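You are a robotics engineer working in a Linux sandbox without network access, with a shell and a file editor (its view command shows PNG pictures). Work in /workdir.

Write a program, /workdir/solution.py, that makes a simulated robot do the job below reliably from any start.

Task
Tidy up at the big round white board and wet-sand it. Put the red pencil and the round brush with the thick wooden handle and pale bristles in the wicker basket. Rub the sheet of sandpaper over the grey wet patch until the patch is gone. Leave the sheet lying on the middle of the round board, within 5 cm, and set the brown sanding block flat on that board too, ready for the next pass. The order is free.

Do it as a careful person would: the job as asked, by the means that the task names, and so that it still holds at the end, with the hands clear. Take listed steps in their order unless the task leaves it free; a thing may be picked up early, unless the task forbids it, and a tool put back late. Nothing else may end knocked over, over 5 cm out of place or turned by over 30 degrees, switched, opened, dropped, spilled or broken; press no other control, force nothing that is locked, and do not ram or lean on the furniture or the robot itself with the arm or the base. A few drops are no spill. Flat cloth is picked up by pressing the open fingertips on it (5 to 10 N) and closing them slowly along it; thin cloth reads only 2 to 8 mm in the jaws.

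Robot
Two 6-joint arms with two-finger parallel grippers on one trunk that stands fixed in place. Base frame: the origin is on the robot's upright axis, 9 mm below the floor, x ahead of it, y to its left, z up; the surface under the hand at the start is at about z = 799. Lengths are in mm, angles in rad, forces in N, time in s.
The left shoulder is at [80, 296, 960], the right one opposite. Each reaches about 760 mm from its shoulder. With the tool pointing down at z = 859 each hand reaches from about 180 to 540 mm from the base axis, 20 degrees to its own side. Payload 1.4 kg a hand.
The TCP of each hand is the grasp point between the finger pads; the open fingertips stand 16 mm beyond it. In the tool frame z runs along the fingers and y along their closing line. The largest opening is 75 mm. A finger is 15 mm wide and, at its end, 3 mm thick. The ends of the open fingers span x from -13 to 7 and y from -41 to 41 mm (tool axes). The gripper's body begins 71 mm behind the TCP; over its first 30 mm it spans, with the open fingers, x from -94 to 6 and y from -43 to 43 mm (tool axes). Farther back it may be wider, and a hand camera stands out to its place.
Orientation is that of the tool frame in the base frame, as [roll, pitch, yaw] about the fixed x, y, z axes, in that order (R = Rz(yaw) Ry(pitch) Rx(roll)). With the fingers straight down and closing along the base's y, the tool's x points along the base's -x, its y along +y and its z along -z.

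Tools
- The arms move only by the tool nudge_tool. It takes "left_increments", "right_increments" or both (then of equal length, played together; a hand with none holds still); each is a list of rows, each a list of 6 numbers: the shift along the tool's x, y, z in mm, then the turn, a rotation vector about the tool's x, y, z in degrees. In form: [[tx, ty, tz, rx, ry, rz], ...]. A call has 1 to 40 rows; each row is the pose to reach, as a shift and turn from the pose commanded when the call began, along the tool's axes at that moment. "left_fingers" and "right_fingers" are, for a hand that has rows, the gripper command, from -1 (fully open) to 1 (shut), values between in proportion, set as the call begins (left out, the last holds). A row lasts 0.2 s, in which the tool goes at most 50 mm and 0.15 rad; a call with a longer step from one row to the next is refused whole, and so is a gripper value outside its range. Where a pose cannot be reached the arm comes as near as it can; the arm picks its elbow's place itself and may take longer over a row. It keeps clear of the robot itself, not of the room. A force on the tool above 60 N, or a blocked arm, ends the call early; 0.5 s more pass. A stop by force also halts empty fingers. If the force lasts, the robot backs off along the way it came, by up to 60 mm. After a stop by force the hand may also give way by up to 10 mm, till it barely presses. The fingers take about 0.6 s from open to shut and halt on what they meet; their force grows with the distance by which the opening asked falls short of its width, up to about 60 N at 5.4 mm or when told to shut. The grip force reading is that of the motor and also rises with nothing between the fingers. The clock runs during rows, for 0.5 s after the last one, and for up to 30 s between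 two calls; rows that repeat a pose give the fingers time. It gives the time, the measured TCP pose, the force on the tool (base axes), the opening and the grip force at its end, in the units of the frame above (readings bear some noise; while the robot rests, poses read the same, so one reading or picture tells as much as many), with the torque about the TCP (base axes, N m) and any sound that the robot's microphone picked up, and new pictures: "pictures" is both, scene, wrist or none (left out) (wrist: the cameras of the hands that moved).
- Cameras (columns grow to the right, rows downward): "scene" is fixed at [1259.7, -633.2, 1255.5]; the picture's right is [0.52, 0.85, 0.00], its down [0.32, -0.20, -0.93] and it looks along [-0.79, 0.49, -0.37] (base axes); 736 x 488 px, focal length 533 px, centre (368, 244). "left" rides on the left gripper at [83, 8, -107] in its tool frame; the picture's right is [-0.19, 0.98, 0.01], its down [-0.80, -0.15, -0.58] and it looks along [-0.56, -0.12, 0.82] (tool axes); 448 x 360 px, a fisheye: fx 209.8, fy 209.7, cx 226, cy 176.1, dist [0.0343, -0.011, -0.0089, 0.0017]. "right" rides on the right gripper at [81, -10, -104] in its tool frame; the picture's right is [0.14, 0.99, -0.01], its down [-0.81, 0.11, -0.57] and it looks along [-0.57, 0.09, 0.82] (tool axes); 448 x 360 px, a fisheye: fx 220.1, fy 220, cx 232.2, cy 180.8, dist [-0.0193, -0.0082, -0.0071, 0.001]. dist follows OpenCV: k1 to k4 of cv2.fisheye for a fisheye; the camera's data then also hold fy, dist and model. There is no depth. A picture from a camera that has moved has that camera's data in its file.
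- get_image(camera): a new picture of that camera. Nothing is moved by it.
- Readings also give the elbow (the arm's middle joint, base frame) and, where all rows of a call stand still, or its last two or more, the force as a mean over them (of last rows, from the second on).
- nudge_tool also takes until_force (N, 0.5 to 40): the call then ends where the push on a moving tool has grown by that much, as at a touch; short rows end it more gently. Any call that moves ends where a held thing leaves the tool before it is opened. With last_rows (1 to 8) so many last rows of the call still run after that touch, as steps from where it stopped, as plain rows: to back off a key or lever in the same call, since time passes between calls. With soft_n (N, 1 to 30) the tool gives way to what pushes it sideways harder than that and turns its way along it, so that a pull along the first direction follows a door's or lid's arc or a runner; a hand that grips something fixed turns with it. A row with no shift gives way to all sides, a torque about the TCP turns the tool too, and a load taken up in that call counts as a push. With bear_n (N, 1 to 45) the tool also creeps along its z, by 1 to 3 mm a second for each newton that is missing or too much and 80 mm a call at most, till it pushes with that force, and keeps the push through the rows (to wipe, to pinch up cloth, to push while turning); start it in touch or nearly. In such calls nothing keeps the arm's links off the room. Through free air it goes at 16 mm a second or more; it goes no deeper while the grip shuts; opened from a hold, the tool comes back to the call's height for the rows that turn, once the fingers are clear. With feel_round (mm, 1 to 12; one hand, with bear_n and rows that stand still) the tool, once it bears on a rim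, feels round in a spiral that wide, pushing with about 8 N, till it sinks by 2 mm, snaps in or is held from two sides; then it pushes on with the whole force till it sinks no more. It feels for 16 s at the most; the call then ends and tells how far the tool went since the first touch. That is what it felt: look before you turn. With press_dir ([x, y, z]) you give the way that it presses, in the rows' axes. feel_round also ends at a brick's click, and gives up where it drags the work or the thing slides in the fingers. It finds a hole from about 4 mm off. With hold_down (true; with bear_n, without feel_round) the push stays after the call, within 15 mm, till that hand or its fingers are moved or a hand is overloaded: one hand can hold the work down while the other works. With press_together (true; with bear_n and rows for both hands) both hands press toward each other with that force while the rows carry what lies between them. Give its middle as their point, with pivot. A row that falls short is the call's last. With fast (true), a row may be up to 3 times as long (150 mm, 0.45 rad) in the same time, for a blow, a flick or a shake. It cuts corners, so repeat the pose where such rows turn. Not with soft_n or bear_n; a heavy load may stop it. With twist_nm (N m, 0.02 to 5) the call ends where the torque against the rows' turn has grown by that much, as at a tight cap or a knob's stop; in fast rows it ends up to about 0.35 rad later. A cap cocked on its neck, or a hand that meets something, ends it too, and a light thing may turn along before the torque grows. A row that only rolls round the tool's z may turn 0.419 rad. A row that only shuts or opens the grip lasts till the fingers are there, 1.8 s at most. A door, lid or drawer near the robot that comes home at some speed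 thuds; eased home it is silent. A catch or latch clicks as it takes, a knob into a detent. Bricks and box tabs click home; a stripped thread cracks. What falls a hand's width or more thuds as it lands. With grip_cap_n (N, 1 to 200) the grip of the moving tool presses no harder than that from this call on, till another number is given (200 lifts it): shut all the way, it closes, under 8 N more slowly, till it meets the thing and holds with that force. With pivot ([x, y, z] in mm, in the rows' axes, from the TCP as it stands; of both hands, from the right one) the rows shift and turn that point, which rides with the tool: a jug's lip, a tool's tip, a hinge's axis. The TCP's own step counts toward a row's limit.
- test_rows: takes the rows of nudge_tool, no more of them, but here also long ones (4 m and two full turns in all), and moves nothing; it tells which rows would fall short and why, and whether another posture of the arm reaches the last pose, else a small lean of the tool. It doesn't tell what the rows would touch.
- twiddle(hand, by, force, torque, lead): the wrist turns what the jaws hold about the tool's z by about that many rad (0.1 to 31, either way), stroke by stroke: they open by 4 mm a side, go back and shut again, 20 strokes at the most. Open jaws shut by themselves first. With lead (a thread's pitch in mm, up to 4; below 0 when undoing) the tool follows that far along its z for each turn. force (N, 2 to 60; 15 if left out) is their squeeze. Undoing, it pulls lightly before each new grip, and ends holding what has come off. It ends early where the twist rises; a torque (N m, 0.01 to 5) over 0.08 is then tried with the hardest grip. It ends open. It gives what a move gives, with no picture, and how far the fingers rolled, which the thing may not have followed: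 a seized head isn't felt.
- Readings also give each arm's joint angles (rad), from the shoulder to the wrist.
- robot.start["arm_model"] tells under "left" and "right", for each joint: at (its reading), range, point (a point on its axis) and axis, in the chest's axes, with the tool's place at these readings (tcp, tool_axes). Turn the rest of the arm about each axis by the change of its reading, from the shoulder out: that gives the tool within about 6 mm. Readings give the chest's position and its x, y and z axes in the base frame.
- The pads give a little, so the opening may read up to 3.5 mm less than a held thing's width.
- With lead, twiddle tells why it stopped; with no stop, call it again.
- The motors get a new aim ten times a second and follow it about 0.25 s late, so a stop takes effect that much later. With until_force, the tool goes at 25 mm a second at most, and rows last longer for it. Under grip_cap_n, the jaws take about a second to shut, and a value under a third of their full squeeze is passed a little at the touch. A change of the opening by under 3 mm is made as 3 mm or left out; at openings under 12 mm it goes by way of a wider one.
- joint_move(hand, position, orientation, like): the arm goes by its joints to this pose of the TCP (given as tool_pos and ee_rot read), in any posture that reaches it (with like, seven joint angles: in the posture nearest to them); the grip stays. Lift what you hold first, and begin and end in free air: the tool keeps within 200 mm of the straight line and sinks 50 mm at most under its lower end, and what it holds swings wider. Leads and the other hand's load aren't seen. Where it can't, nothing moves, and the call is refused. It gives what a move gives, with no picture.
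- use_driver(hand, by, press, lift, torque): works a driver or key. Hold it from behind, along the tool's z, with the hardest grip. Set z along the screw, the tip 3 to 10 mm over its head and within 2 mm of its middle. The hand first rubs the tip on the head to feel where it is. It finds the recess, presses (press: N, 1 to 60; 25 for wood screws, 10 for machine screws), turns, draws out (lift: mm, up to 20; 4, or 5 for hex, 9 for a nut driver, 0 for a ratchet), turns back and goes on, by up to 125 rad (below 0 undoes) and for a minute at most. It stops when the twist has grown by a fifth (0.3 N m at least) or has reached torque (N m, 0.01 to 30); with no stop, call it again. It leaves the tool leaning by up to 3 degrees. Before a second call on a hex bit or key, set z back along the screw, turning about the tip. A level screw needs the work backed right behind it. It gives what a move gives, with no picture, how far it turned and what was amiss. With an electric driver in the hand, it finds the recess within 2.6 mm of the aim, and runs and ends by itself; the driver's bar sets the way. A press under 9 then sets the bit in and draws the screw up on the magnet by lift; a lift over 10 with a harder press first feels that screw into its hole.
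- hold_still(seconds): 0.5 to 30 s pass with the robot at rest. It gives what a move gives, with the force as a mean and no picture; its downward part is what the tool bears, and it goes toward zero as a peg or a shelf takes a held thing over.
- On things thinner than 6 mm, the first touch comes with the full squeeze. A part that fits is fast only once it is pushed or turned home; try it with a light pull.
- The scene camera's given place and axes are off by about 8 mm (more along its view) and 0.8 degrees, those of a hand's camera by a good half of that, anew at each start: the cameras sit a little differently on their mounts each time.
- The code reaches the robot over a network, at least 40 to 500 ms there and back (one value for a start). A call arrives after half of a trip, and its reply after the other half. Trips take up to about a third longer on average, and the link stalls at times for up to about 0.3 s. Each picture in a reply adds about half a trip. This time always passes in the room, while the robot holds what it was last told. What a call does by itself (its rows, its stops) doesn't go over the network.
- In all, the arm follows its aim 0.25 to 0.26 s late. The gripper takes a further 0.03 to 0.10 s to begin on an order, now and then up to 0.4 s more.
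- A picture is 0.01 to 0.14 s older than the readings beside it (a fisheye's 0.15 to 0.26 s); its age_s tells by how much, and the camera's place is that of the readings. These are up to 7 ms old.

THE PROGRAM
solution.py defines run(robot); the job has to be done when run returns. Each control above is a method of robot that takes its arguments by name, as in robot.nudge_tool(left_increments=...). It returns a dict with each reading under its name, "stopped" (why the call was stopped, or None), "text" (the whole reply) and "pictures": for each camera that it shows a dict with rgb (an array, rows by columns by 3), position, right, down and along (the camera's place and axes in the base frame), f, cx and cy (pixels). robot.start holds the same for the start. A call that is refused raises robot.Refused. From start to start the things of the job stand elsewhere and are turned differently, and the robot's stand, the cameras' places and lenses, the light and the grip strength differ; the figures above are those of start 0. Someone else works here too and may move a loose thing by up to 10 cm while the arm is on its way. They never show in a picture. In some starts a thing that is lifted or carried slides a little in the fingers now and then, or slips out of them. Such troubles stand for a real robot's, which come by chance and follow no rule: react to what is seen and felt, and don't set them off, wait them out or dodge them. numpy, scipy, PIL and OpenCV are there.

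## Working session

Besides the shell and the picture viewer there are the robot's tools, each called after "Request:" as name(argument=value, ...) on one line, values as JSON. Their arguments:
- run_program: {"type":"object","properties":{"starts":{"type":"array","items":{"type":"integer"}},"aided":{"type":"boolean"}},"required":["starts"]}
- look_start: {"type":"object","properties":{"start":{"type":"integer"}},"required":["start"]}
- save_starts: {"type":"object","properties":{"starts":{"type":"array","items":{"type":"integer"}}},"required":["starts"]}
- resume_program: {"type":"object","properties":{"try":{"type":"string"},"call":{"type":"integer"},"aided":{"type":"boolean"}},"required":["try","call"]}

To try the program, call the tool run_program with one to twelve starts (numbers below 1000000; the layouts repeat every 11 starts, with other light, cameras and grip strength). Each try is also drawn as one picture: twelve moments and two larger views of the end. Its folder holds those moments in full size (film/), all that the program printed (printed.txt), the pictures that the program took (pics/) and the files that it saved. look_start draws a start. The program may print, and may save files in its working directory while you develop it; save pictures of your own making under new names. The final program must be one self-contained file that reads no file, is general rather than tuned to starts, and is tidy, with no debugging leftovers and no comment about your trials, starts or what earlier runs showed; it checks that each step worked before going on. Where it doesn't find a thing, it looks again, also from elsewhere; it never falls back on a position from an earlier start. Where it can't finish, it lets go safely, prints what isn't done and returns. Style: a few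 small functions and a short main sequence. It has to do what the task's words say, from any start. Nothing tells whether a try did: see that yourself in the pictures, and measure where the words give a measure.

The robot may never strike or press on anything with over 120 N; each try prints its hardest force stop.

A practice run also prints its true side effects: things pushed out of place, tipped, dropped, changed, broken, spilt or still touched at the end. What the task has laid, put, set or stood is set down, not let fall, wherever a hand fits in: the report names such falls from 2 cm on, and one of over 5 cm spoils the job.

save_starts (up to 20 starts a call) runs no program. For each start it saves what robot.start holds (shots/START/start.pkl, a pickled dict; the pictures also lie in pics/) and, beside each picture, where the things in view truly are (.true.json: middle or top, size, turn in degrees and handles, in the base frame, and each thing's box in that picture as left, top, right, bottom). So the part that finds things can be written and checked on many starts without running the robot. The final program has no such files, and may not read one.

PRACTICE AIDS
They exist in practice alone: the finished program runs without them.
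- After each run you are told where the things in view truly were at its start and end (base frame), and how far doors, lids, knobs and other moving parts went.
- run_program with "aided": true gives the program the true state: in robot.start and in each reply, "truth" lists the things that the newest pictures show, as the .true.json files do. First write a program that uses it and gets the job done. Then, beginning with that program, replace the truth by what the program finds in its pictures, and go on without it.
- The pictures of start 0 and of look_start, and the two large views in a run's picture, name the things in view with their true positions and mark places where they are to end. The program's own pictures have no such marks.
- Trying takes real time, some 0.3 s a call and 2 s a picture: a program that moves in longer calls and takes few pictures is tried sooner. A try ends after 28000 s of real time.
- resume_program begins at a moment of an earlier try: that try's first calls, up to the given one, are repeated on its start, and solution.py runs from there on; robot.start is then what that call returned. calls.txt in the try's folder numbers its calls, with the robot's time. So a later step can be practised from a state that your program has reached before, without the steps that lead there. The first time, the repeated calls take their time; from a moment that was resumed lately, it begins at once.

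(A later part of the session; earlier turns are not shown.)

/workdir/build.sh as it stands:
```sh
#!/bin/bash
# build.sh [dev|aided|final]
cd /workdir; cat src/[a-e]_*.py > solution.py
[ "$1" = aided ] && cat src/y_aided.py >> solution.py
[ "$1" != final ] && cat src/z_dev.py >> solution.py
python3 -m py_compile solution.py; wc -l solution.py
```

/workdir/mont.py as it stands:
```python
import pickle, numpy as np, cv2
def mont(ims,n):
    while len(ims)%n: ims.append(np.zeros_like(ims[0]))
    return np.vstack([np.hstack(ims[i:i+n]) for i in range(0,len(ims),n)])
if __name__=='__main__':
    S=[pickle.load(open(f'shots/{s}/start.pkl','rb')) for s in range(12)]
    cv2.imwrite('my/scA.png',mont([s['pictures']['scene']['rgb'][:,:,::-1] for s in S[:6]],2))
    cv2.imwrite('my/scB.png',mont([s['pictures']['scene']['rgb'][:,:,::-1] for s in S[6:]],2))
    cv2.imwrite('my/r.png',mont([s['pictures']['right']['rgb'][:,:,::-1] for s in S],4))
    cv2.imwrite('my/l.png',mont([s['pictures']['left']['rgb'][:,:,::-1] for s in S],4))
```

Request:
run_program(starts=[2001,2002,2003,2004,2005,2006,2007,2008,2009,2010,2011])

```text
start 2001: the program ran to its end; ended at 292 s after 168 calls; force stops 0; side effects: none; picture: runs/033_start2001/film.png
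truly, at the start (base frame, mm): pencil middle [445.0, -217.0, 810.0], turned 4.0 degrees; wicker basket middle [382.0, 117.0, 826.0], turned 6.0 degrees; round wax brush middle [532.0, -43.0, 799.0], turned 78.0 degrees; 220-grit sandpaper middle [318.0, -390.0, 806.0], its own corners [[374.0, -462.0, 806.0], [377.0, -322.0, 806.0], [262.0, -319.0, 806.0], [259.0, -459.0, 806.0]], 100% lying open; round board middle [433.0, -367.0, 793.0], turned 84.0 degrees; sanding block middle [297.0, -97.0, 796.0], turned 168.0 degrees; wood primer tin lid middle [471.0, 315.0, 881.0], turned 42.0 degrees; wax tin middle [414.0, 354.0, 913.0], turned 76.0 degrees; wood primer tin middle [471.0, 315.0, 830.0], turned 42.0 degrees; wax tin lid middle [414.0, 354.0, 945.0], turned 76.0 degrees; top coat tin lid middle [395.0, 392.0, 881.0], turned 64.0 degrees; top coat tin middle [395.0, 392.0, 830.0], turned 64.0 degrees; teal paint jar lid middle [549.0, 364.0, 837.0], turned 61.0 degrees; teal paint jar middle [549.0, 364.0, 811.0], turned 61.0 degrees; dark wax jar lid middle [442.0, 483.0, 852.0], turned -109.0 degrees; spray bottle middle [646.0, 90.0, 857.0], turned 84.0 degrees
truly, at the end (base frame, mm): pencil middle [345.0, 114.0, 806.0], turned 161.0 degrees; wicker basket middle [358.0, 116.0, 826.0], turned 10.0 degrees; round wax brush middle [354.0, 114.0, 820.0], turned 19.0 degrees; 220-grit sandpaper middle [421.0, -357.0, 806.0], its own corners [[464.0, -437.0, 806.0], [491.0, -299.0, 806.0], [379.0, -277.0, 806.0], [351.0, -414.0, 806.0]], 100% lying open; round board middle [433.0, -367.0, 793.0], turned 84.0 degrees; sanding block middle [391.0, -514.0, 821.0], turned 165.0 degrees; wax tin lid middle [414.0, 354.0, 945.0], turned 76.0 degrees; top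 coat tin lid middle [395.0, 392.0, 881.0], turned 64.0 degrees; wax tin middle [414.0, 354.0, 913.0], turned 76.0 degrees; top coat tin middle [395.0, 392.0, 830.0], turned 64.0 degrees; dark wax jar lid middle [442.0, 483.0, 852.0], turned -109.0 degrees; wood primer tin lid middle [471.0, 315.0, 881.0], turned 42.0 degrees; dark wax jar middle [442.0, 483.0, 819.0], turned -109.0 degrees; wood primer tin middle [471.0, 315.0, 830.0], turned 42.0 degrees; teal paint jar lid middle [549.0, 364.0, 837.0], turned 61.0 degrees; teal paint jar middle [549.0, 364.0, 811.0], turned 61.0 degrees
truly, parts that move: dryer heat switch slides from 0 (shut) to 14 (open) mm: 14 at the start, 14 to 14 on the way, 14 at the end; dryer speed switch slides from 0 (shut) to 14 (open) mm: 0 at the start, 0 to 0 on the way, 0 at the end; spray trigger turns from 0 (shut) to 18 (open) degrees: -0 at the start, -0 to -0 on the way, -0 at the end
Done: put the pencil in the basket
Done: put the round brush in the basket
Done: sand the wet patch away
Done: leave the sheet on the middle of the board
Done: set the sanding block on the board

start 2002: the program ran to its end; ended at 395 s after 213 calls; force stops 0; side effects: none; picture: runs/033_start2002/film.png
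truly, at the start (base frame, mm): pencil middle [544.0, -111.0, 828.0], turned 9.0 degrees; wicker basket middle [392.0, 159.0, 845.0], turned 98.0 degrees; round wax brush middle [556.0, 47.0, 818.0], turned -92.0 degrees; 220-grit sandpaper middle [426.0, -341.0, 825.0], its own corners [[494.0, -402.0, 824.0], [472.0, -263.0, 824.0], [358.0, -281.0, 824.0], [380.0, -420.0, 824.0]], 100% lying open; round board middle [535.0, -298.0, 811.0], turned 95.0 degrees; sanding block middle [352.0, -46.0, 814.0], turned -160.0 degrees; wood primer tin lid middle [449.0, 380.0, 899.0], turned 53.0 degrees; wood primer tin middle [449.0, 380.0, 848.0], turned 53.0 degrees; wax tin middle [385.0, 408.0, 931.0], turned 87.0 degrees; wax tin lid middle [385.0, 408.0, 964.0], turned 87.0 degrees; top coat tin lid middle [360.0, 442.0, 899.0], turned 75.0 degrees; top coat tin middle [360.0, 442.0, 848.0], turned 75.0 degrees; spray bottle middle [661.0, 190.0, 875.0], turned 95.0 degrees; teal paint jar lid middle [518.0, 478.0, 855.0], turned 108.0 degrees; dryer heat switch middle [466.0, -576.0, 819.0], slid to 14.0 (shut 0.0, open 14.0); spray head middle [670.0, 191.0, 962.0], turned 95.0 degrees
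truly, at the end (base frame, mm): pencil middle [382.0, 164.0, 827.0], turned 151.0 degrees; wicker basket middle [382.0, 166.0, 845.0], turned 99.0 degrees; round wax brush middle [381.0, 169.0, 841.0], turned 24.0 degrees; 220-grit sandpaper middle [529.0, -290.0, 824.0], its own corners [[619.0, -297.0, 824.0], [518.0, -200.0, 824.0], [439.0, -283.0, 824.0], [540.0, -380.0, 824.0]], 100% lying open; round board middle [535.0, -298.0, 811.0], turned 95.0 degrees; sanding block middle [527.0, -444.0, 839.0], turned 179.0 degrees; wax tin lid middle [385.0, 408.0, 964.0], turned 87.0 degrees; wax tin middle [385.0, 408.0, 931.0], turned 87.0 degrees; top coat tin lid middle [360.0, 442.0, 899.0], turned 75.0 degrees; dark wax jar lid middle [351.0, 544.0, 874.0], turned -104.0 degrees; top coat tin middle [360.0, 442.0, 848.0], turned 75.0 degrees; wood primer tin lid middle [449.0, 380.0, 899.0], turned 53.0 degrees; dark wax jar middle [351.0, 544.0, 839.0], turned -104.0 degrees; wood primer tin middle [449.0, 380.0, 848.0], turned 53.0 degrees; teal paint jar lid middle [518.0, 478.0, 855.0], turned 108.0 degrees; teal paint jar middle [518.0, 478.0, 829.0], turned 108.0 degrees
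truly, parts that move: dryer heat switch slides from 0 (shut) to 14 (open) mm: 14 at the start, 14 to 14 on the way, 14 at the end; spray trigger turns from 0 (shut) to 18 (open) degrees: -0 at the start, -0 to -0 on the way, -0 at the end; dryer speed switch slides from 0 (shut) to 14 (open) mm: 0 at the start, 0 to 0 on the way, 0 at the end
Looking again: stopped in row 5 (right hand): the held thing left the tool; the commanded pose is now the measured one
Done: put the pencil in the basket
Done: put the round brush in the basket
Done: sand the wet patch away
Done: leave the sheet on the middle of the board
Done: set the sanding block on the board

start 2003: the program ran to its end; ended at 312 s after 198 calls; force stops 0; side effects: none; picture: runs/033_start2003/film.png
truly, at the start (base frame, mm): pencil middle [495.0, -595.0, 822.0], turned -2.0 degrees; wicker basket middle [423.0, -253.0, 839.0], turned 89.0 degrees; round wax brush middle [523.0, -451.0, 812.0], turned 164.0 degrees; 220-grit sandpaper middle [361.0, -761.0, 819.0], its own corners [[416.0, -832.0, 819.0], [421.0, -693.0, 819.0], [306.0, -689.0, 819.0], [301.0, -829.0, 819.0]], 100% lying open; round board middle [476.0, -738.0, 806.0], turned 84.0 degrees; sanding block middle [336.0, -444.0, 808.0], turned -179.0 degrees; cotton rag middle [466.0, 418.0, 794.0], its own corners [[579.0, 295.0, 794.0], [588.0, 520.0, 796.0], [367.0, 532.0, 794.0], [358.0, 307.0, 794.0]], 100% lying open; dark wax jar lid middle [483.0, 124.0, 861.0], turned -125.0 degrees; dark wax jar middle [483.0, 124.0, 829.0], turned -125.0 degrees; white paint jar lid middle [643.0, 221.0, 881.0], turned 55.0 degrees; white paint jar middle [643.0, 221.0, 839.0], turned 55.0 degrees; top coat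 tin lid middle [442.0, 22.0, 893.0], turned 64.0 degrees; top coat tin middle [442.0, 22.0, 843.0], turned 64.0 degrees; rinse pot middle [672.0, 424.0, 847.0], turned 84.0 degrees; wax tin middle [460.0, -16.0, 925.0], turned 76.0 degrees; wax tin lid middle [460.0, -16.0, 958.0], turned 76.0 degrees
truly, at the end (base frame, mm): pencil middle [429.0, -254.0, 822.0], turned 39.0 degrees; wicker basket middle [425.0, -252.0, 839.0], turned 89.0 degrees; round wax brush middle [419.0, -238.0, 834.0], turned -142.0 degrees; 220-grit sandpaper middle [470.0, -728.0, 819.0], its own corners [[548.0, -775.0, 819.0], [501.0, -643.0, 819.0], [392.0, -681.0, 819.0], [439.0, -813.0, 819.0]], 100% lying open; round board middle [476.0, -738.0, 806.0], turned 84.0 degrees; sanding block middle [313.0, -745.0, 833.0], turned 91.0 degrees; wax tin lid middle [460.0, -16.0, 958.0], turned 76.0 degrees; wax tin middle [460.0, -16.0, 925.0], turned 76.0 degrees; top coat tin lid middle [442.0, 22.0, 893.0], turned 64.0 degrees; wood primer tin lid middle [518.0, -56.0, 893.0], turned 42.0 degrees; top coat tin middle [442.0, 22.0, 843.0], turned 64.0 degrees; wood primer tin middle [518.0, -56.0, 843.0], turned 42.0 degrees; cotton rag middle [466.0, 418.0, 794.0], its own corners [[579.0, 295.0, 794.0], [588.0, 520.0, 796.0], [367.0, 532.0, 794.0], [358.0, 307.0, 794.0]], 100% lying open; dark wax jar lid middle [483.0, 124.0, 861.0], turned -125.0 degrees; dark wax jar middle [483.0, 124.0, 829.0], turned -125.0 degrees; teal paint jar lid middle [595.0, 21.0, 850.0], turned 83.0 degrees
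truly, parts that move: spray trigger turns from 0 (shut) to 18 (open) degrees: -0 at the start, -0 to -0 on the way, -0 at the end; dryer heat switch slides from 0 (shut) to 14 (open) mm: 14 at the start, 14 to 14 on the way, 14 at the end; dryer speed switch slides from 0 (shut) to 14 (open) mm: 0 at the start, 0 to 0 on the way, 0 at the end
Done: put the pencil in the basket
Done: put the round brush in the basket
Done: sand the wet patch away
Done: leave the sheet on the middle of the board
Done: set the sanding block on the board

start 2004: the program ran to its end; ended at 277 s after 172 calls; force stops 0; side effects: none; picture: runs/033_start2004/film.png
truly, at the start (base frame, mm): pencil middle [537.0, -139.0, 824.0], turned -161.0 degrees; wicker basket middle [406.0, 170.0, 841.0], turned 103.0 degrees; round wax brush middle [604.0, 22.0, 814.0], turned 84.0 degrees; 220-grit sandpaper middle [433.0, -354.0, 821.0], its own corners [[500.0, -416.0, 820.0], [481.0, -277.0, 820.0], [367.0, -292.0, 820.0], [386.0, -431.0, 820.0]], 100% lying open; round board middle [543.0, -313.0, 807.0], turned 94.0 degrees; sanding block middle [366.0, -49.0, 810.0], turned 177.0 degrees; wood primer tin lid middle [473.0, 367.0, 895.0], turned 52.0 degrees; wood primer tin middle [473.0, 367.0, 844.0], turned 52.0 degrees; wax tin middle [410.0, 397.0, 927.0], turned 86.0 degrees; wax tin lid middle [410.0, 397.0, 960.0], turned 86.0 degrees; top coat tin lid middle [386.0, 431.0, 895.0], turned 74.0 degrees; top coat tin middle [386.0, 431.0, 844.0], turned 74.0 degrees; teal paint jar lid middle [540.0, 461.0, 851.0], turned 130.0 degrees; teal paint jar middle [540.0, 461.0, 825.0], turned 130.0 degrees; spray bottle middle [681.0, 173.0, 871.0],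 turned 94.0 degrees; dryer heat switch middle [468.0, -589.0, 815.0], slid to 14.0 (shut 0.0, open 14.0)
truly, at the end (base frame, mm): pencil middle [395.0, 174.0, 824.0], turned -58.0 degrees; wicker basket middle [397.0, 176.0, 841.0], turned 98.0 degrees; round wax brush middle [393.0, 180.0, 838.0], turned 32.0 degrees; 220-grit sandpaper middle [535.0, -306.0, 820.0], its own corners [[571.0, -389.0, 820.0], [609.0, -254.0, 820.0], [498.0, -223.0, 820.0], [460.0, -358.0, 820.0]], 100% lying open; round board middle [544.0, -313.0, 807.0], turned 94.0 degrees; sanding block middle [471.0, -443.0, 835.0], turned 150.0 degrees; wax tin lid middle [410.0, 397.0, 960.0], turned 86.0 degrees; wax tin middle [410.0, 397.0, 927.0], turned 86.0 degrees; top coat tin lid middle [386.0, 431.0, 895.0], turned 74.0 degrees; top coat tin middle [386.0, 431.0, 844.0], turned 74.0 degrees; wood primer tin lid middle [473.0, 367.0, 895.0], turned 52.0 degrees; dark wax jar lid middle [471.0, 534.0, 863.0], turned -96.0 degrees; wood primer tin middle [473.0, 367.0, 844.0], turned 52.0 degrees; dark wax jar middle [471.0, 534.0, 831.0], turned -96.0 degrees; teal paint jar lid middle [540.0, 461.0, 851.0], turned 130.0 degrees; teal paint jar middle [540.0, 461.0, 825.0], turned 130.0 degrees
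truly, parts that move: dryer heat switch slides from 0 (shut) to 14 (open) mm: 14 at the start, 14 to 14 on the way, 14 at the end; spray trigger turns from 0 (shut) to 18 (open) degrees: -0 at the start, -0 to -0 on the way, -0 at the end; dryer speed switch slides from 0 (shut) to 14 (open) mm: 0 at the start, 0 to 0 on the way, 0 at the end
Done: put the pencil in the basket
Done: put the round brush in the basket
Done: sand the wet patch away
Done: leave the sheet on the middle of the board
Done: set the sanding block on the board

start 2005: the program ran to its end; ended at 328 s after 174 calls; force stops 0; side effects: none; picture: runs/033_start2005/film.png
truly, at the start (base frame, mm): pencil middle [463.0, -210.0, 822.0], turned -11.0 degrees; wicker basket middle [349.0, 119.0, 838.0], turned 80.0 degrees; round wax brush middle [545.0, -28.0, 811.0], turned -89.0 degrees; 220-grit sandpaper middle [341.0, -403.0, 818.0], its own corners [[402.0, -470.0, 818.0], [394.0, -330.0, 818.0], [279.0, -337.0, 818.0], [287.0, -477.0, 818.0]], 100% lying open; round board middle [453.0, -370.0, 805.0], turned 89.0 degrees; sanding block middle [269.0, -95.0, 808.0], turned -1.0 degrees; wood primer tin lid middle [433.0, 313.0, 893.0], turned 47.0 degrees; teal paint jar lid middle [500.0, 370.0, 849.0], turned 84.0 degrees; wood primer tin middle [433.0, 313.0, 842.0], turned 47.0 degrees; teal paint jar middle [500.0, 370.0, 823.0], turned 84.0 degrees; wax tin middle [372.0, 347.0, 925.0], turned 81.0 degrees; wax tin lid middle [372.0, 347.0, 958.0], turned 81.0 degrees; top coat tin middle [350.0, 383.0, 842.0], turned 69.0 degrees; dark wax jar lid middle [428.0, 496.0, 861.0], turned -97.0 degrees; dark wax jar middle [428.0, 496.0, 829.0], turned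 -97.0 degrees; spray bottle middle [626.0, 104.0, 869.0], turned 89.0 degrees
truly, at the end (base frame, mm): pencil middle [349.0, 124.0, 821.0], turned -46.0 degrees; wicker basket middle [349.0, 119.0, 838.0], turned 80.0 degrees; round wax brush middle [351.0, 110.0, 835.0], turned 167.0 degrees; 220-grit sandpaper middle [438.0, -360.0, 818.0], its own corners [[450.0, -450.0, 818.0], [524.0, -331.0, 818.0], [426.0, -270.0, 818.0], [352.0, -389.0, 818.0]], 100% lying open; round board middle [453.0, -370.0, 805.0], turned 89.0 degrees; sanding block middle [414.0, -514.0, 833.0], turned -15.0 degrees; wax tin lid middle [372.0, 347.0, 958.0], turned 81.0 degrees; top coat tin lid middle [350.0, 383.0, 893.0], turned 69.0 degrees; wax tin middle [372.0, 347.0, 925.0], turned 81.0 degrees; top coat tin middle [350.0, 383.0, 842.0], turned 69.0 degrees; dark wax jar lid middle [428.0, 496.0, 861.0], turned -97.0 degrees; wood primer tin lid middle [433.0, 313.0, 893.0], turned 47.0 degrees; dark wax jar middle [428.0, 496.0, 829.0], turned -97.0 degrees; wood primer tin middle [433.0, 313.0, 842.0], turned 47.0 degrees; teal paint jar lid middle [500.0, 370.0, 849.0], turned 84.0 degrees; teal paint jar middle [500.0, 370.0, 823.0], turned 84.0 degrees
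truly, parts that move: spray trigger turns from 0 (shut) to 18 (open) degrees: -0 at the start, -0 to -0 on the way, -0 at the end; dryer heat switch slides from 0 (shut) to 14 (open) mm: 14 at the start, 14 to 14 on the way, 14 at the end; dryer speed switch slides from 0 (shut) to 14 (open) mm: 0 at the start, 0 to 0 on the way, 0 at the end
Done: put the pencil in the basket
Done: put the round brush in the basket
Done: sand the wet patch away
Done: leave the sheet on the middle of the board
Done: set the sanding block on the board

start 2006: the program ran to its end; ended at 382 s after 232 calls; force stops 0; side effects: none; picture: runs/033_start2006/film.png
truly, at the start (base frame, mm): pencil middle [511.0, -191.0, 823.0], turned 156.0 degrees; wicker basket middle [367.0, 125.0, 840.0], turned 87.0 degrees; round wax brush middle [565.0, -26.0, 813.0], turned 79.0 degrees; 220-grit sandpaper middle [363.0, -387.0, 820.0], its own corners [[424.0, -454.0, 819.0], [417.0, -314.0, 819.0], [302.0, -320.0, 819.0], [309.0, -459.0, 819.0]], 100% lying open; round board middle [476.0, -355.0, 806.0], turned 89.0 degrees; sanding block middle [323.0, -84.0, 809.0], turned 175.0 degrees; wax tin middle [404.0, 363.0, 926.0], turned 81.0 degrees; wax tin lid middle [403.0, 363.0, 959.0], turned 81.0 degrees; top coat tin lid middle [382.0, 400.0, 894.0], turned 69.0 degrees; top coat tin middle [382.0, 400.0, 843.0], turned 69.0 degrees; wood primer tin lid middle [464.0, 328.0, 894.0], turned 47.0 degrees; wood primer tin middle [464.0, 328.0, 843.0], turned 47.0 degrees; teal paint jar lid middle [559.0, 418.0, 850.0], turned 71.0 degrees; dark wax jar lid middle [480.0, 505.0, 861.0], turned -162.0 degrees; teal paint jar middle [559.0, 418.0, 824.0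], turned 71.0 degrees; dark wax jar middle [480.0, 505.0, 830.0], turned -162.0 degrees
truly, at the end (base frame, mm): pencil middle [347.0, 134.0, 824.0], turned -26.0 degrees; wicker basket middle [353.0, 129.0, 840.0], turned 90.0 degrees; round wax brush middle [572.0, 67.0, 812.0], turned 89.0 degrees; 220-grit sandpaper middle [469.0, -335.0, 820.0], its own corners [[498.0, -421.0, 819.0], [549.0, -291.0, 819.0], [441.0, -249.0, 819.0], [390.0, -379.0, 819.0]], 100% lying open; round board middle [487.0, -355.0, 806.0], turned 86.0 degrees; sanding block middle [412.0, -483.0, 834.0], turned 151.0 degrees; wax tin lid middle [403.0, 363.0, 959.0], turned 81.0 degrees; wax tin middle [404.0, 363.0, 926.0], turned 81.0 degrees; top coat tin lid middle [382.0, 400.0, 894.0], turned 69.0 degrees; top coat tin middle [382.0, 400.0, 843.0], turned 69.0 degrees; wood primer tin lid middle [464.0, 328.0, 894.0], turned 47.0 degrees; dark wax jar lid middle [480.0, 505.0, 861.0], turned -162.0 degrees; wood primer tin middle [464.0, 328.0, 843.0], turned 47.0 degrees; dark wax jar middle [480.0, 505.0, 830.0], turned -162.0 degrees; teal paint jar lid middle [559.0, 418.0, 850.0], turned 71.0 degrees; teal paint jar middle [559.0, 418.0, 824.0], turned 71.0 degrees
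truly, parts that move: dryer heat switch slides from 0 (shut) to 14 (open) mm: 14 at the start, 14 to 14 on the way, 14 at the end; dryer speed switch slides from 0 (shut) to 14 (open) mm: 0 at the start, 0 to 0 on the way, 0 at the end; spray trigger turns from 0 (shut) to 18 (open) degrees: -0 at the start, -0 to -0 on the way, -0 at the end
Looking again: the arm fell short
Done: put the pencil in the basket
Done: put the round brush in the basket
Done: sand the wet patch away
Done: leave the sheet on the middle of the board
Done: set the sanding block on the board

start 2007: the program ran to its end; ended at 276 s after 171 calls; force stops 0; side effects: none; picture: runs/033_start2007/film.png
truly, at the start (base frame, mm): pencil middle [522.0, -239.0, 828.0], turned -146.0 degrees; wicker basket middle [427.0, 73.0, 845.0], turned 96.0 degrees; round wax brush middle [609.0, -40.0, 818.0], turned 79.0 degrees; 220-grit sandpaper middle [381.0, -415.0, 825.0], its own corners [[439.0, -484.0, 825.0], [439.0, -344.0, 825.0], [324.0, -345.0, 825.0], [324.0, -485.0, 825.0]], 100% lying open; round board middle [496.0, -388.0, 812.0], turned 86.0 degrees; sanding block middle [350.0, -110.0, 814.0], turned 166.0 degrees; top coat tin lid middle [435.0, 370.0, 899.0], turned 66.0 degrees; top coat tin middle [435.0, 370.0, 849.0], turned 66.0 degrees; wax tin middle [455.0, 333.0, 931.0], turned 78.0 degrees; wax tin lid middle [455.0, 333.0, 964.0], turned 78.0 degrees; wood primer tin lid middle [514.0, 295.0, 899.0], turned 44.0 degrees; wood primer tin middle [514.0, 295.0, 849.0], turned 44.0 degrees; dark wax jar lid middle [495.0, 476.0, 864.0], turned -91.0 degrees; dark wax jar middle [495.0, 476.0, 834.0], turned -91.0 degrees; teal paint jar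 lid middle [602.0, 407.0, 856.0], turned 103.0 degrees; teal paint jar middle [602.0, 407.0, 830.0], turned 103.0 degrees
truly, at the end (base frame, mm): pencil middle [406.0, 80.0, 825.0], turned -69.0 degrees; wicker basket middle [426.0, 77.0, 845.0], turned 96.0 degrees; round wax brush middle [435.0, 68.0, 836.0], turned 113.0 degrees; 220-grit sandpaper middle [489.0, -382.0, 825.0], its own corners [[554.0, -445.0, 825.0], [538.0, -306.0, 825.0], [424.0, -319.0, 825.0], [440.0, -458.0, 825.0]], 100% lying open; round board middle [496.0, -388.0, 812.0], turned 86.0 degrees; sanding block middle [496.0, -539.0, 839.0], turned -179.0 degrees; wax tin lid middle [455.0, 333.0, 964.0], turned 78.0 degrees; top coat tin lid middle [435.0, 370.0, 899.0], turned 66.0 degrees; wax tin middle [455.0, 333.0, 931.0], turned 78.0 degrees; top coat tin middle [435.0, 370.0, 849.0], turned 66.0 degrees; dark wax jar lid middle [495.0, 476.0, 864.0], turned -91.0 degrees; wood primer tin lid middle [514.0, 295.0, 899.0], turned 44.0 degrees; dark wax jar middle [495.0, 476.0, 834.0], turned -91.0 degrees; wood primer tin middle [514.0, 295.0, 849.0], turned 44.0 degrees; teal paint jar lid middle [602.0, 407.0, 856.0], turned 103.0 degrees; spray head middle [704.0, 75.0, 962.0], turned 86.0 degrees
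truly, parts that move: dryer heat switch slides from 0 (shut) to 14 (open) mm: 14 at the start, 14 to 14 on the way, 14 at the end; dryer speed switch slides from 0 (shut) to 14 (open) mm: 0 at the start, 0 to 0 on the way, 0 at the end; spray trigger turns from 0 (shut) to 18 (open) degrees: -0 at the start, -0 to -0 on the way, -0 at the end
Done: put the pencil in the basket
Done: put the round brush in the basket
Done: sand the wet patch away
Done: leave the sheet on the middle of the board
Done: set the sanding block on the board

start 2008: the program ran to its end; ended at 387 s after 220 calls; force stops 0; side effects: none; picture: runs/033_start2008/film.png
truly, at the start (base frame, mm): pencil middle [514.0, -154.0, 819.0], turned 26.0 degrees; wicker basket middle [392.0, 181.0, 835.0], turned 89.0 degrees; round wax brush middle [581.0, 44.0, 808.0], turned 103.0 degrees; 220-grit sandpaper middle [402.0, -355.0, 815.0], its own corners [[465.0, -420.0, 815.0], [453.0, -280.0, 815.0], [338.0, -290.0, 815.0], [350.0, -429.0, 815.0]], 100% lying open; round board middle [513.0, -319.0, 802.0], turned 91.0 degrees; sanding block middle [305.0, -33.0, 805.0], turned 21.0 degrees; wood primer tin lid middle [478.0, 363.0, 890.0], turned 49.0 degrees; wood primer tin middle [478.0, 363.0, 839.0], turned 49.0 degrees; wax tin middle [416.0, 396.0, 922.0], turned 83.0 degrees; wax tin lid middle [416.0, 396.0, 954.0], turned 83.0 degrees; top coat tin lid middle [394.0, 432.0, 890.0], turned 71.0 degrees; top coat tin middle [394.0, 432.0, 839.0], turned 71.0 degrees; spray bottle middle [675.0, 158.0, 866.0], turned 91.0 degrees; dryer heat switch middle [424.0, -592.0, 809.0], slid to 14.0 (shut 0.0, open 14.0); spray head middle [684.0, 158.0, 953.0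], turned 91.0 degrees; dark wax jar middle [431.0, 525.0, 828.0], turned -136.0 degrees
truly, at the end (base frame, mm): pencil middle [405.0, 191.0, 819.0], turned 133.0 degrees; wicker basket middle [393.0, 191.0, 835.0], turned 87.0 degrees; round wax brush middle [384.0, 184.0, 829.0], turned 128.0 degrees; 220-grit sandpaper middle [508.0, -315.0, 815.0], its own corners [[535.0, -402.0, 815.0], [587.0, -272.0, 815.0], [480.0, -229.0, 815.0], [428.0, -359.0, 815.0]], 100% lying open; round board middle [513.0, -319.0, 802.0], turned 91.0 degrees; sanding block middle [511.0, -470.0, 830.0], turned -2.0 degrees; wax tin lid middle [416.0, 396.0, 954.0], turned 83.0 degrees; wax tin middle [416.0, 396.0, 922.0], turned 83.0 degrees; top coat tin lid middle [394.0, 432.0, 890.0], turned 71.0 degrees; top coat tin middle [394.0, 432.0, 839.0], turned 71.0 degrees; dark wax jar lid middle [431.0, 525.0, 862.0], turned -136.0 degrees; wood primer tin lid middle [478.0, 363.0, 890.0], turned 49.0 degrees; dark wax jar middle [431.0, 525.0, 828.0], turned -136.0 degrees; wood primer tin middle [478.0, 363.0, 839.0], turned 49.0 degrees; teal paint jar lid middle [549.0, 498.0, 846.0], turned 140.0 degrees; teal paint jar middle [549.0, 498.0, 820.0], turned 140.0 degrees
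truly, parts that move: dryer heat switch slides from 0 (shut) to 14 (open) mm: 14 at the start, 14 to 14 on the way, 14 at the end; spray trigger turns from 0 (shut) to 18 (open) degrees: -0 at the start, -0 to -0 on the way, -0 at the end; dryer speed switch slides from 0 (shut) to 14 (open) mm: 0 at the start, 0 to 0 on the way, 0 at the end
Done: put the pencil in the basket
Done: put the round brush in the basket
Done: sand the wet patch away
Done: leave the sheet on the middle of the board
Done: set the sanding block on the board

start 2009: the program ran to its end; ended at 296 s after 178 calls; force stops 0; side effects: none; picture: runs/033_start2009/film.png
truly, at the start (base frame, mm): pencil middle [504.0, -128.0, 825.0], turned 24.0 degrees; wicker basket middle [348.0, 150.0, 842.0], turned -12.0 degrees; round wax brush middle [572.0, 26.0, 815.0], turned -97.0 degrees; 220-grit sandpaper middle [387.0, -343.0, 822.0], its own corners [[452.0, -407.0, 822.0], [437.0, -268.0, 822.0], [323.0, -280.0, 822.0], [337.0, -419.0, 822.0]], 100% lying open; round board middle [499.0, -306.0, 809.0], turned 92.0 degrees; sanding block middle [329.0, -52.0, 812.0], turned -173.0 degrees; wood primer tin lid middle [450.0, 376.0, 897.0], turned 50.0 degrees; wood primer tin middle [450.0, 376.0, 846.0], turned 50.0 degrees; wax tin middle [388.0, 408.0, 929.0], turned 84.0 degrees; wax tin lid middle [388.0, 408.0, 961.0], turned 84.0 degrees; spray bottle middle [651.0, 175.0, 873.0], turned 92.0 degrees; teal paint jar lid middle [530.0, 509.0, 853.0], turned 81.0 degrees; spray head middle [660.0, 175.0, 960.0], turned 92.0 degrees; teal paint jar middle [530.0, 509.0, 827.0], turned 81.0 degrees; spray trigger middle [686.0, 176.0, 940.0], turned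 to -0.0 degrees (shut 0.0, open 18.0); dryer heat switch middle [415.0, -580.0, 816.0], slid to 14.0 (shut 0.0, open 14.0)
truly, at the end (base frame, mm): pencil middle [346.0, 167.0, 822.0], turned -28.0 degrees; wicker basket middle [349.0, 150.0, 842.0], turned -11.0 degrees; round wax brush middle [382.0, 185.0, 855.0], turned -119.0 degrees; 220-grit sandpaper middle [480.0, -303.0, 822.0], its own corners [[549.0, -361.0, 822.0], [524.0, -224.0, 822.0], [411.0, -244.0, 822.0], [436.0, -382.0, 822.0]], 100% lying open; round board middle [499.0, -306.0, 809.0], turned 92.0 degrees; sanding block middle [501.0, -451.0, 837.0], turned 180.0 degrees; wax tin lid middle [388.0, 408.0, 961.0], turned 84.0 degrees; wax tin middle [388.0, 408.0, 929.0], turned 84.0 degrees; top coat tin lid middle [365.0, 443.0, 897.0], turned 72.0 degrees; dark wax jar lid middle [354.0, 536.0, 864.0], turned -126.0 degrees; wood primer tin lid middle [450.0, 376.0, 897.0], turned 50.0 degrees; top coat tin middle [365.0, 443.0, 846.0], turned 72.0 degrees; dark wax jar middle [354.0, 536.0, 832.0], turned -126.0 degrees; wood primer tin middle [450.0, 376.0, 846.0], turned 50.0 degrees; teal paint jar lid middle [530.0, 509.0, 853.0], turned 81.0 degrees; white paint jar lid middle [514.0, 740.0, 884.0], turned 151.0 degrees
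truly, parts that move: spray trigger turns from 0 (shut) to 18 (open) degrees: -0 at the start, -0 to -0 on the way, -0 at the end; dryer heat switch slides from 0 (shut) to 14 (open) mm: 14 at the start, 14 to 14 on the way, 14 at the end; dryer speed switch slides from 0 (shut) to 14 (open) mm: 0 at the start, 0 to 0 on the way, 0 at the end
Done: put the pencil in the basket
Done: put the round brush in the basket
Done: sand the wet patch away
Done: leave the sheet on the middle of the board
Done: set the sanding block on the board

start 2010: the program ran to its end; ended at 309 s after 188 calls; force stops 0; side effects: none; picture: runs/033_start2010/film.png
truly, at the start (base frame, mm): pencil middle [459.0, -381.0, 818.0], turned -23.0 degrees; wicker basket middle [378.0, -51.0, 835.0], turned 79.0 degrees; round wax brush middle [566.0, -247.0, 808.0], turned 89.0 degrees; 220-grit sandpaper middle [336.0, -577.0, 815.0], its own corners [[393.0, -647.0, 814.0], [394.0, -507.0, 814.0], [279.0, -507.0, 814.0], [278.0, -647.0, 814.0]], 100% lying open; round board middle [451.0, -551.0, 801.0], turned 86.0 degrees; sanding block middle [319.0, -255.0, 804.0], turned 172.0 degrees; dark wax jar lid middle [481.0, 320.0, 863.0], turned -93.0 degrees; top coat tin lid middle [395.0, 207.0, 889.0], turned 66.0 degrees; dark wax jar middle [481.0, 320.0, 828.0], turned -93.0 degrees; top coat tin middle [395.0, 207.0, 838.0], turned 66.0 degrees; wax tin middle [415.0, 170.0, 921.0], turned 78.0 degrees; wax tin lid middle [415.0, 170.0, 954.0], turned 78.0 degrees; wood primer tin lid middle [473.0, 131.0, 889.0], turned 44.0 degrees; wood primer tin middle [473.0, 131.0, 838.0], turned 44.0 degrees; teal paint jar lid middle [548.0, 179.0, 845.0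], turned 92.0 degrees; teal paint jar middle [548.0, 179.0, 819.0], turned 92.0 degrees
truly, at the end (base frame, mm): pencil middle [370.0, -40.0, 819.0], turned 9.0 degrees; wicker basket middle [372.0, -50.0, 835.0], turned 79.0 degrees; round wax brush middle [375.0, -60.0, 828.0], turned -171.0 degrees; 220-grit sandpaper middle [432.0, -542.0, 814.0], its own corners [[483.0, -617.0, 814.0], [496.0, -478.0, 814.0], [382.0, -467.0, 814.0], [369.0, -607.0, 814.0]], 100% lying open; round board middle [451.0, -551.0, 801.0], turned 86.0 degrees; sanding block middle [529.0, -422.0, 829.0], turned 150.0 degrees; wax tin lid middle [415.0, 170.0, 954.0], turned 78.0 degrees; dark wax jar lid middle [481.0, 320.0, 863.0], turned -93.0 degrees; wax tin middle [415.0, 170.0, 921.0], turned 78.0 degrees; top coat tin lid middle [395.0, 207.0, 889.0], turned 66.0 degrees; wood primer tin lid middle [473.0, 131.0, 889.0], turned 44.0 degrees; dark wax jar middle [481.0, 320.0, 828.0], turned -93.0 degrees; top coat tin middle [395.0, 207.0, 838.0], turned 66.0 degrees; wood primer tin middle [473.0, 131.0, 838.0], turned 44.0 degrees; cotton rag middle [408.0, 604.0, 790.0], its own corners [[525.0, 484.0, 790.0], [527.0, 709.0, 792.0], [306.0, 715.0, 790.0], [303.0, 490.0, 790.0]], 100% lying open; spray head middle [662.0, -90.0, 952.0], turned 86.0 degrees
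truly, parts that move: dryer heat switch slides from 0 (shut) to 14 (open) mm: 14 at the start, 14 to 14 on the way, 14 at the end; dryer speed switch slides from 0 (shut) to 14 (open) mm: 0 at the start, 0 to 0 on the way, 0 at the end; spray trigger turns from 0 (shut) to 18 (open) degrees: -0 at the start, -0 to -0 on the way, -0 at the end
Done: put the pencil in the basket
Done: put the round brush in the basket
Done: sand the wet patch away
Done: leave the sheet on the middle of the board
Done: set the sanding block on the board

start 2011: the program ran to its end; ended at 333 s after 179 calls; force stops 0; side effects: none; picture: runs/033_start2011/film.png
truly, at the start (base frame, mm): pencil middle [553.0, -103.0, 822.0], turned -176.0 degrees; wicker basket middle [414.0, 211.0, 839.0], turned 95.0 degrees; round wax brush middle [612.0, 98.0, 812.0], turned 79.0 degrees; 220-grit sandpaper middle [458.0, -290.0, 819.0], its own corners [[526.0, -350.0, 819.0], [503.0, -212.0, 819.0], [389.0, -231.0, 819.0], [413.0, -369.0, 819.0]], 100% lying open; round board middle [566.0, -245.0, 806.0], turned 96.0 degrees; sanding block middle [359.0, 1.0, 808.0], turned -160.0 degrees; wood primer tin lid middle [471.0, 431.0, 894.0], turned 54.0 degrees; wood primer tin middle [471.0, 431.0, 843.0], turned 54.0 degrees; wax tin middle [407.0, 459.0, 926.0], turned 88.0 degrees; spray bottle middle [685.0, 245.0, 870.0], turned 96.0 degrees; wax tin lid middle [407.0, 459.0, 958.0], turned 88.0 degrees; spray head middle [695.0, 246.0, 956.0], turned 96.0 degrees; top coat tin middle [381.0, 492.0, 843.0], turned 76.0 degrees; teal paint jar lid middle [531.0, 526.0, 850.0], turned 139.0 degrees; spray trigger middle [720.0, 248.0, 937.0], turned to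 -0.0 degrees (shut 0.0, open 18.0); dryer heat switch middle [501.0, -525.0, 813.0], slid to 14.0 (shut 0.0, open 14.0)
truly, at the end (base frame, mm): pencil middle [407.0, 206.0, 818.0], turned -59.0 degrees; wicker basket middle [402.0, 215.0, 839.0], turned 95.0 degrees; round wax brush middle [405.0, 208.0, 832.0], turned -179.0 degrees; 220-grit sandpaper middle [560.0, -241.0, 819.0], its own corners [[623.0, -306.0, 819.0], [612.0, -166.0, 819.0], [497.0, -175.0, 819.0], [509.0, -315.0, 819.0]], 100% lying open; round board middle [566.0, -245.0, 806.0], turned 96.0 degrees; sanding block middle [531.0, -385.0, 833.0], turned 167.0 degrees; wax tin lid middle [407.0, 459.0, 958.0], turned 88.0 degrees; wax tin middle [407.0, 459.0, 926.0], turned 88.0 degrees; top coat tin lid middle [381.0, 492.0, 894.0], turned 76.0 degrees; wood primer tin lid middle [471.0, 431.0, 894.0], turned 54.0 degrees; top coat tin middle [381.0, 492.0, 843.0], turned 76.0 degrees; wood primer tin middle [471.0, 431.0, 843.0], turned 54.0 degrees; dark wax jar lid middle [432.0, 592.0, 861.0], turned -76.0 degrees; dark wax jar middle [432.0, 592.0, 829.0], turned -76.0 degrees; teal paint jar lid middle [531.0, 526.0, 850.0], turned 139.0 degrees; white paint jar lid middle [547.0, 721.0, 881.0], turned 121.0 degrees
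truly, parts that move: spray trigger turns from 0 (shut) to 18 (open) degrees: -0 at the start, -0 to -0 on the way, -0 at the end; dryer heat switch slides from 0 (shut) to 14 (open) mm: 14 at the start, 14 to 14 on the way, 14 at the end; dryer speed switch slides from 0 (shut) to 14 (open) mm: 0 at the start, 0 to 0 on the way, 0 at the end
Done: put the pencil in the basket
Done: put the round brush in the basket
Done: sand the wet patch away
Done: leave the sheet on the middle of the board
Done: set the sanding block on the board
```

View /workdir/runs/033_start2006/film.png

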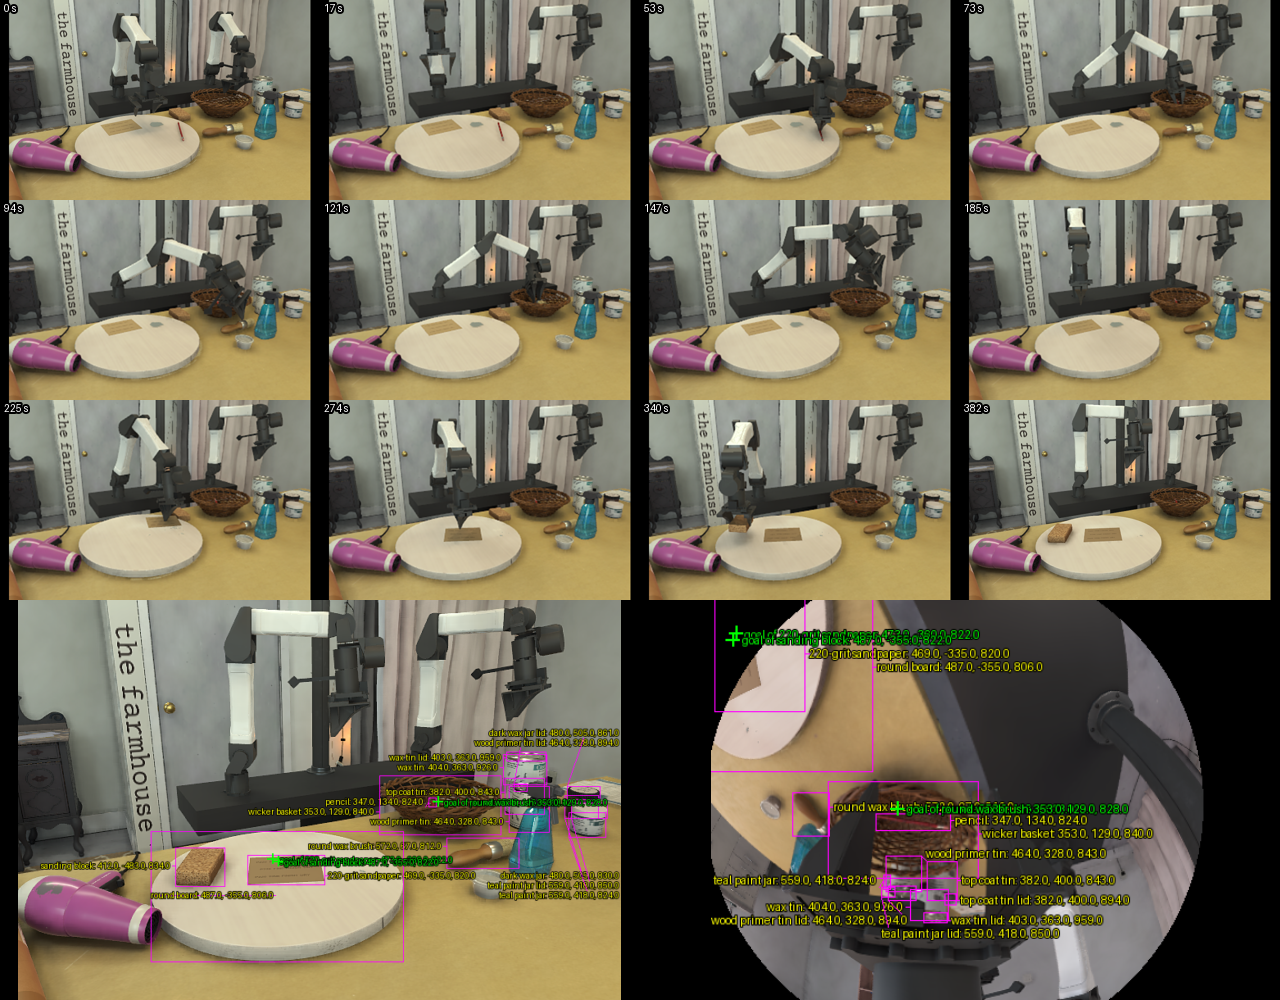

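```bash
cd /workdir && ls runs/033_start2006 runs/033_start2006/pics | tr '\n' ' ' | sed 's/[0-9]*_[a-z]*.json//g' | cut -c1-1500; echo; sed -n 50,72p runs/033_start2006/calls.txt | cut -c1-260; bash build.sh dev
```

```text
runs/033_start2006: calls.txt film film.png pics printed.txt solution.py  runs/033_start2006/pics:  000_left.png  000_right.png  000_scene.png  006_left.png  008_left.png  012_right.png  015_right.png  017_right.png  020_right.png  022_right.png  025_right.png  027_right.png  041_right.png  056_right.png  059_right.png  061_right.png  064_right.png  066_right.png  087_right.png  118_left.png  120_left.png  123_right.png  126_right.png  128_right.png  130_right.png  133_right.png  136_right.png  138_right.png  147_right.png  149_right.png  151_right.png  154_right.png  156_right.png  159_right.png  161_right.png  164_right.png  166_right.png  169_right.png  171_right.png  173_right.png  175_right.png  177_right.png  181_right.png  183_right.png  185_right.png  196_right.png  199_right.png  201_right.png  203_right.png  212_right.png  215_right.png  217_right.png  220_right.png  234_right.png  249_right.png  254_left.png  256_left.png  259_right.png  261_right.png  263_right.png  266_right.png  268_right.png 

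50 84.7 s nudge_tool
51 87.9 s nudge_tool
52 88.7 s nudge_tool
53 91.3 s nudge_tool
54 92.1 s nudge_tool
55 94.2 s nudge_tool
56 95.0 s nudge_tool
57 95.8 s nudge_tool
58 96.6 s nudge_tool
59 97.4 s nudge_tool
60 98.2 s nudge_tool
61 99.0 s nudge_tool
62 99.8 s nudge_tool
63 100.6 s nudge_tool
64 101.4 s nudge_tool
65 102.2 s nudge_tool
66 103.0 s nudge_tool
67 103.8 s nudge_tool
68 105.8 s nudge_tool
69 107.5 s nudge_tool
70 114.3 s nudge_tool
71 115.1 s nudge_tool
72 117.8 s nudge_tool
1222 solution.py
```

Request:
run_program(starts=[2006,2009])

```text
start 2006: the program ran to its end; ended at 287 s after 172 calls; force stops 0; side effects: none; picture: runs/034_start2006/film.png
truly, at the start (base frame, mm): pencil middle [511.0, -191.0, 823.0], turned 156.0 degrees; wicker basket middle [367.0, 125.0, 840.0], turned 87.0 degrees; round wax brush middle [565.0, -26.0, 813.0], turned 79.0 degrees; 220-grit sandpaper middle [363.0, -387.0, 820.0], its own corners [[424.0, -454.0, 819.0], [417.0, -314.0, 819.0], [302.0, -320.0, 819.0], [309.0, -459.0, 819.0]], 100% lying open; round board middle [476.0, -355.0, 806.0], turned 89.0 degrees; sanding block middle [323.0, -84.0, 809.0], turned 175.0 degrees; wax tin middle [404.0, 363.0, 926.0], turned 81.0 degrees; wax tin lid middle [403.0, 363.0, 959.0], turned 81.0 degrees; top coat tin lid middle [382.0, 400.0, 894.0], turned 69.0 degrees; top coat tin middle [382.0, 400.0, 843.0], turned 69.0 degrees; wood primer tin lid middle [464.0, 328.0, 894.0], turned 47.0 degrees; wood primer tin middle [464.0, 328.0, 843.0], turned 47.0 degrees; teal paint jar lid middle [559.0, 418.0, 850.0], turned 71.0 degrees; dark wax jar lid middle [480.0, 505.0, 861.0], turned -162.0 degrees; teal paint jar middle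 [559.0, 418.0, 824.0], turned 71.0 degrees; dark wax jar middle [480.0, 505.0, 830.0], turned -162.0 degrees
truly, at the end (base frame, mm): pencil middle [361.0, 137.0, 823.0], turned -30.0 degrees; wicker basket middle [366.0, 125.0, 840.0], turned 87.0 degrees; round wax brush middle [361.0, 131.0, 837.0], turned -68.0 degrees; 220-grit sandpaper middle [455.0, -347.0, 819.0], its own corners [[488.0, -431.0, 819.0], [531.0, -298.0, 819.0], [422.0, -262.0, 819.0], [379.0, -396.0, 819.0]], 100% lying open; round board middle [476.0, -355.0, 806.0], turned 89.0 degrees; sanding block middle [479.0, -503.0, 834.0], turned -180.0 degrees; wax tin lid middle [403.0, 363.0, 959.0], turned 81.0 degrees; wax tin middle [404.0, 363.0, 926.0], turned 81.0 degrees; top coat tin lid middle [382.0, 400.0, 894.0], turned 69.0 degrees; top coat tin middle [382.0, 400.0, 843.0], turned 69.0 degrees; wood primer tin lid middle [464.0, 328.0, 894.0], turned 47.0 degrees; dark wax jar lid middle [480.0, 505.0, 861.0], turned -162.0 degrees; wood primer tin middle [464.0, 328.0, 843.0], turned 47.0 degrees; dark wax jar middle [480.0, 505.0, 830.0], turned -162.0 degrees; teal paint jar lid middle [559.0, 418.0, 850.0], turned 71.0 degrees; teal paint jar middle [559.0, 418.0, 824.0], turned 71.0 degrees
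truly, parts that move: dryer heat switch slides from 0 (shut) to 14 (open) mm: 14 at the start, 14 to 14 on the way, 14 at the end; dryer speed switch slides from 0 (shut) to 14 (open) mm: 0 at the start, 0 to 0 on the way, 0 at the end; spray trigger turns from 0 (shut) to 18 (open) degrees: -0 at the start, -0 to -0 on the way, -0 at the end
Done: put the pencil in the basket
Done: put the round brush in the basket
Done: sand the wet patch away
Done: leave the sheet on the middle of the board
Done: set the sanding block on the board

start 2009: the program ran to its end; ended at 427 s after 255 calls; force stops 0; side effects: none; picture: runs/034_start2009/film.png
truly, at the start (base frame, mm): pencil middle [504.0, -128.0, 825.0], turned 24.0 degrees; wicker basket middle [348.0, 150.0, 842.0], turned -12.0 degrees; round wax brush middle [572.0, 26.0, 815.0], turned -97.0 degrees; 220-grit sandpaper middle [387.0, -343.0, 822.0], its own corners [[452.0, -407.0, 822.0], [437.0, -268.0, 822.0], [323.0, -280.0, 822.0], [337.0, -419.0, 822.0]], 100% lying open; round board middle [499.0, -306.0, 809.0], turned 92.0 degrees; sanding block middle [329.0, -52.0, 812.0], turned -173.0 degrees; wood primer tin lid middle [450.0, 376.0, 897.0], turned 50.0 degrees; wood primer tin middle [450.0, 376.0, 846.0], turned 50.0 degrees; wax tin middle [388.0, 408.0, 929.0], turned 84.0 degrees; wax tin lid middle [388.0, 408.0, 961.0], turned 84.0 degrees; spray bottle middle [651.0, 175.0, 873.0], turned 92.0 degrees; teal paint jar lid middle [530.0, 509.0, 853.0], turned 81.0 degrees; spray head middle [660.0, 175.0, 960.0], turned 92.0 degrees; teal paint jar middle [530.0, 509.0, 827.0], turned 81.0 degrees; spray trigger middle [686.0, 176.0, 940.0], turned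 to -0.0 degrees (shut 0.0, open 18.0); dryer heat switch middle [415.0, -580.0, 816.0], slid to 14.0 (shut 0.0, open 14.0)
truly, at the end (base frame, mm): pencil middle [341.0, 161.0, 822.0], turned -26.0 degrees; wicker basket middle [347.0, 150.0, 842.0], turned -12.0 degrees; round wax brush middle [341.0, 154.0, 840.0], turned -44.0 degrees; 220-grit sandpaper middle [481.0, -307.0, 822.0], its own corners [[568.0, -334.0, 822.0], [492.0, -217.0, 822.0], [395.0, -279.0, 822.0], [471.0, -397.0, 822.0]], 100% lying open; round board middle [499.0, -306.0, 809.0], turned 92.0 degrees; sanding block middle [576.0, -171.0, 837.0], turned 152.0 degrees; wax tin lid middle [388.0, 408.0, 961.0], turned 84.0 degrees; wax tin middle [388.0, 408.0, 929.0], turned 84.0 degrees; top coat tin lid middle [365.0, 443.0, 897.0], turned 72.0 degrees; dark wax jar lid middle [354.0, 536.0, 864.0], turned -126.0 degrees; wood primer tin lid middle [450.0, 376.0, 897.0], turned 50.0 degrees; top coat tin middle [365.0, 443.0, 846.0], turned 72.0 degrees; dark wax jar middle [354.0, 536.0, 832.0], turned -126.0 degrees; wood primer tin middle [450.0, 376.0, 846.0], turned 50.0 degrees; teal paint jar lid middle [530.0, 509.0, 853.0], turned 81.0 degrees; white paint jar lid middle [514.0, 740.0, 884.0], turned 151.0 degrees
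truly, parts that move: spray trigger turns from 0 (shut) to 18 (open) degrees: -0 at the start, -0 to -0 on the way, -0 at the end; dryer heat switch slides from 0 (shut) to 14 (open) mm: 14 at the start, 14 to 14 on the way, 14 at the end; dryer speed switch slides from 0 (shut) to 14 (open) mm: 0 at the start, 0 to 0 on the way, 0 at the end
Looking again: the fingers got no firm hold on the brush
Looking again: stopped in row 6 (left hand): the held thing left the tool; the commanded pose is now the measured one
Done: put the pencil in the basket
Done: put the round brush in the basket
Done: sand the wet patch away
Done: leave the sheet on the middle of the board
Done: set the sanding block on the board
```

```bash
cd /workdir && sed -n 70,100p runs/033_start2006/calls.txt | tr '\n' ';'; cat runs/033_start2006/pics/087_right.json; cat > solution.py <<'EOF'
def run(robot):
    print(robot.start["text"][:1500])
EOF
python3 - <<'EOF'
import cv2
from mont import mont
cv2.imwrite('my/a.png',mont([cv2.imread('runs/033_start2006/pics/%s.png'%n) for n in ('066_right','087_right','118_left','120_left','130_right','133_right')],3))
EOF
```

```text
70 114.3 s nudge_tool;71 115.1 s nudge_tool;72 117.8 s nudge_tool;73 118.6 s nudge_tool;74 119.4 s nudge_tool;75 120.2 s nudge_tool;76 121.0 s nudge_tool;77 121.8 s nudge_tool;78 122.6 s nudge_tool;79 123.4 s nudge_tool;80 124.2 s nudge_tool;81 131.8 s nudge_tool;82 133.2 s nudge_tool;83 134.1 s nudge_tool;84 134.9 s nudge_tool;85 135.7 s nudge_tool;86 136.5 s nudge_tool;87 137.3 s nudge_tool;88 138.1 s nudge_tool;89 138.9 s nudge_tool;90 140.1 s nudge_tool;91 141.9 s nudge_tool;92 143.5 s nudge_tool;93 145.3 s nudge_tool;94 147.1 s nudge_tool;95 151.7 s nudge_tool;96 155.1 s nudge_tool;97 155.9 s nudge_tool;98 157.9 s nudge_tool;99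 158.7 s nudge_tool;100 160.7 s nudge_tool;{"position": [185.2, 169.7, 972.4], "right": [0.0858, 0.9954, -0.0416], "down": [0.13, 0.0303, 0.991], "along": [0.9878, -0.0905, -0.1268], "f": 202.8, "cx": 218.5, "cy": 183.6, "fy": 202.7, "dist": [0.0234, -0.0199, -0.0077, 0.0013], "model": "fisheye", "age_s": 0.178}
```

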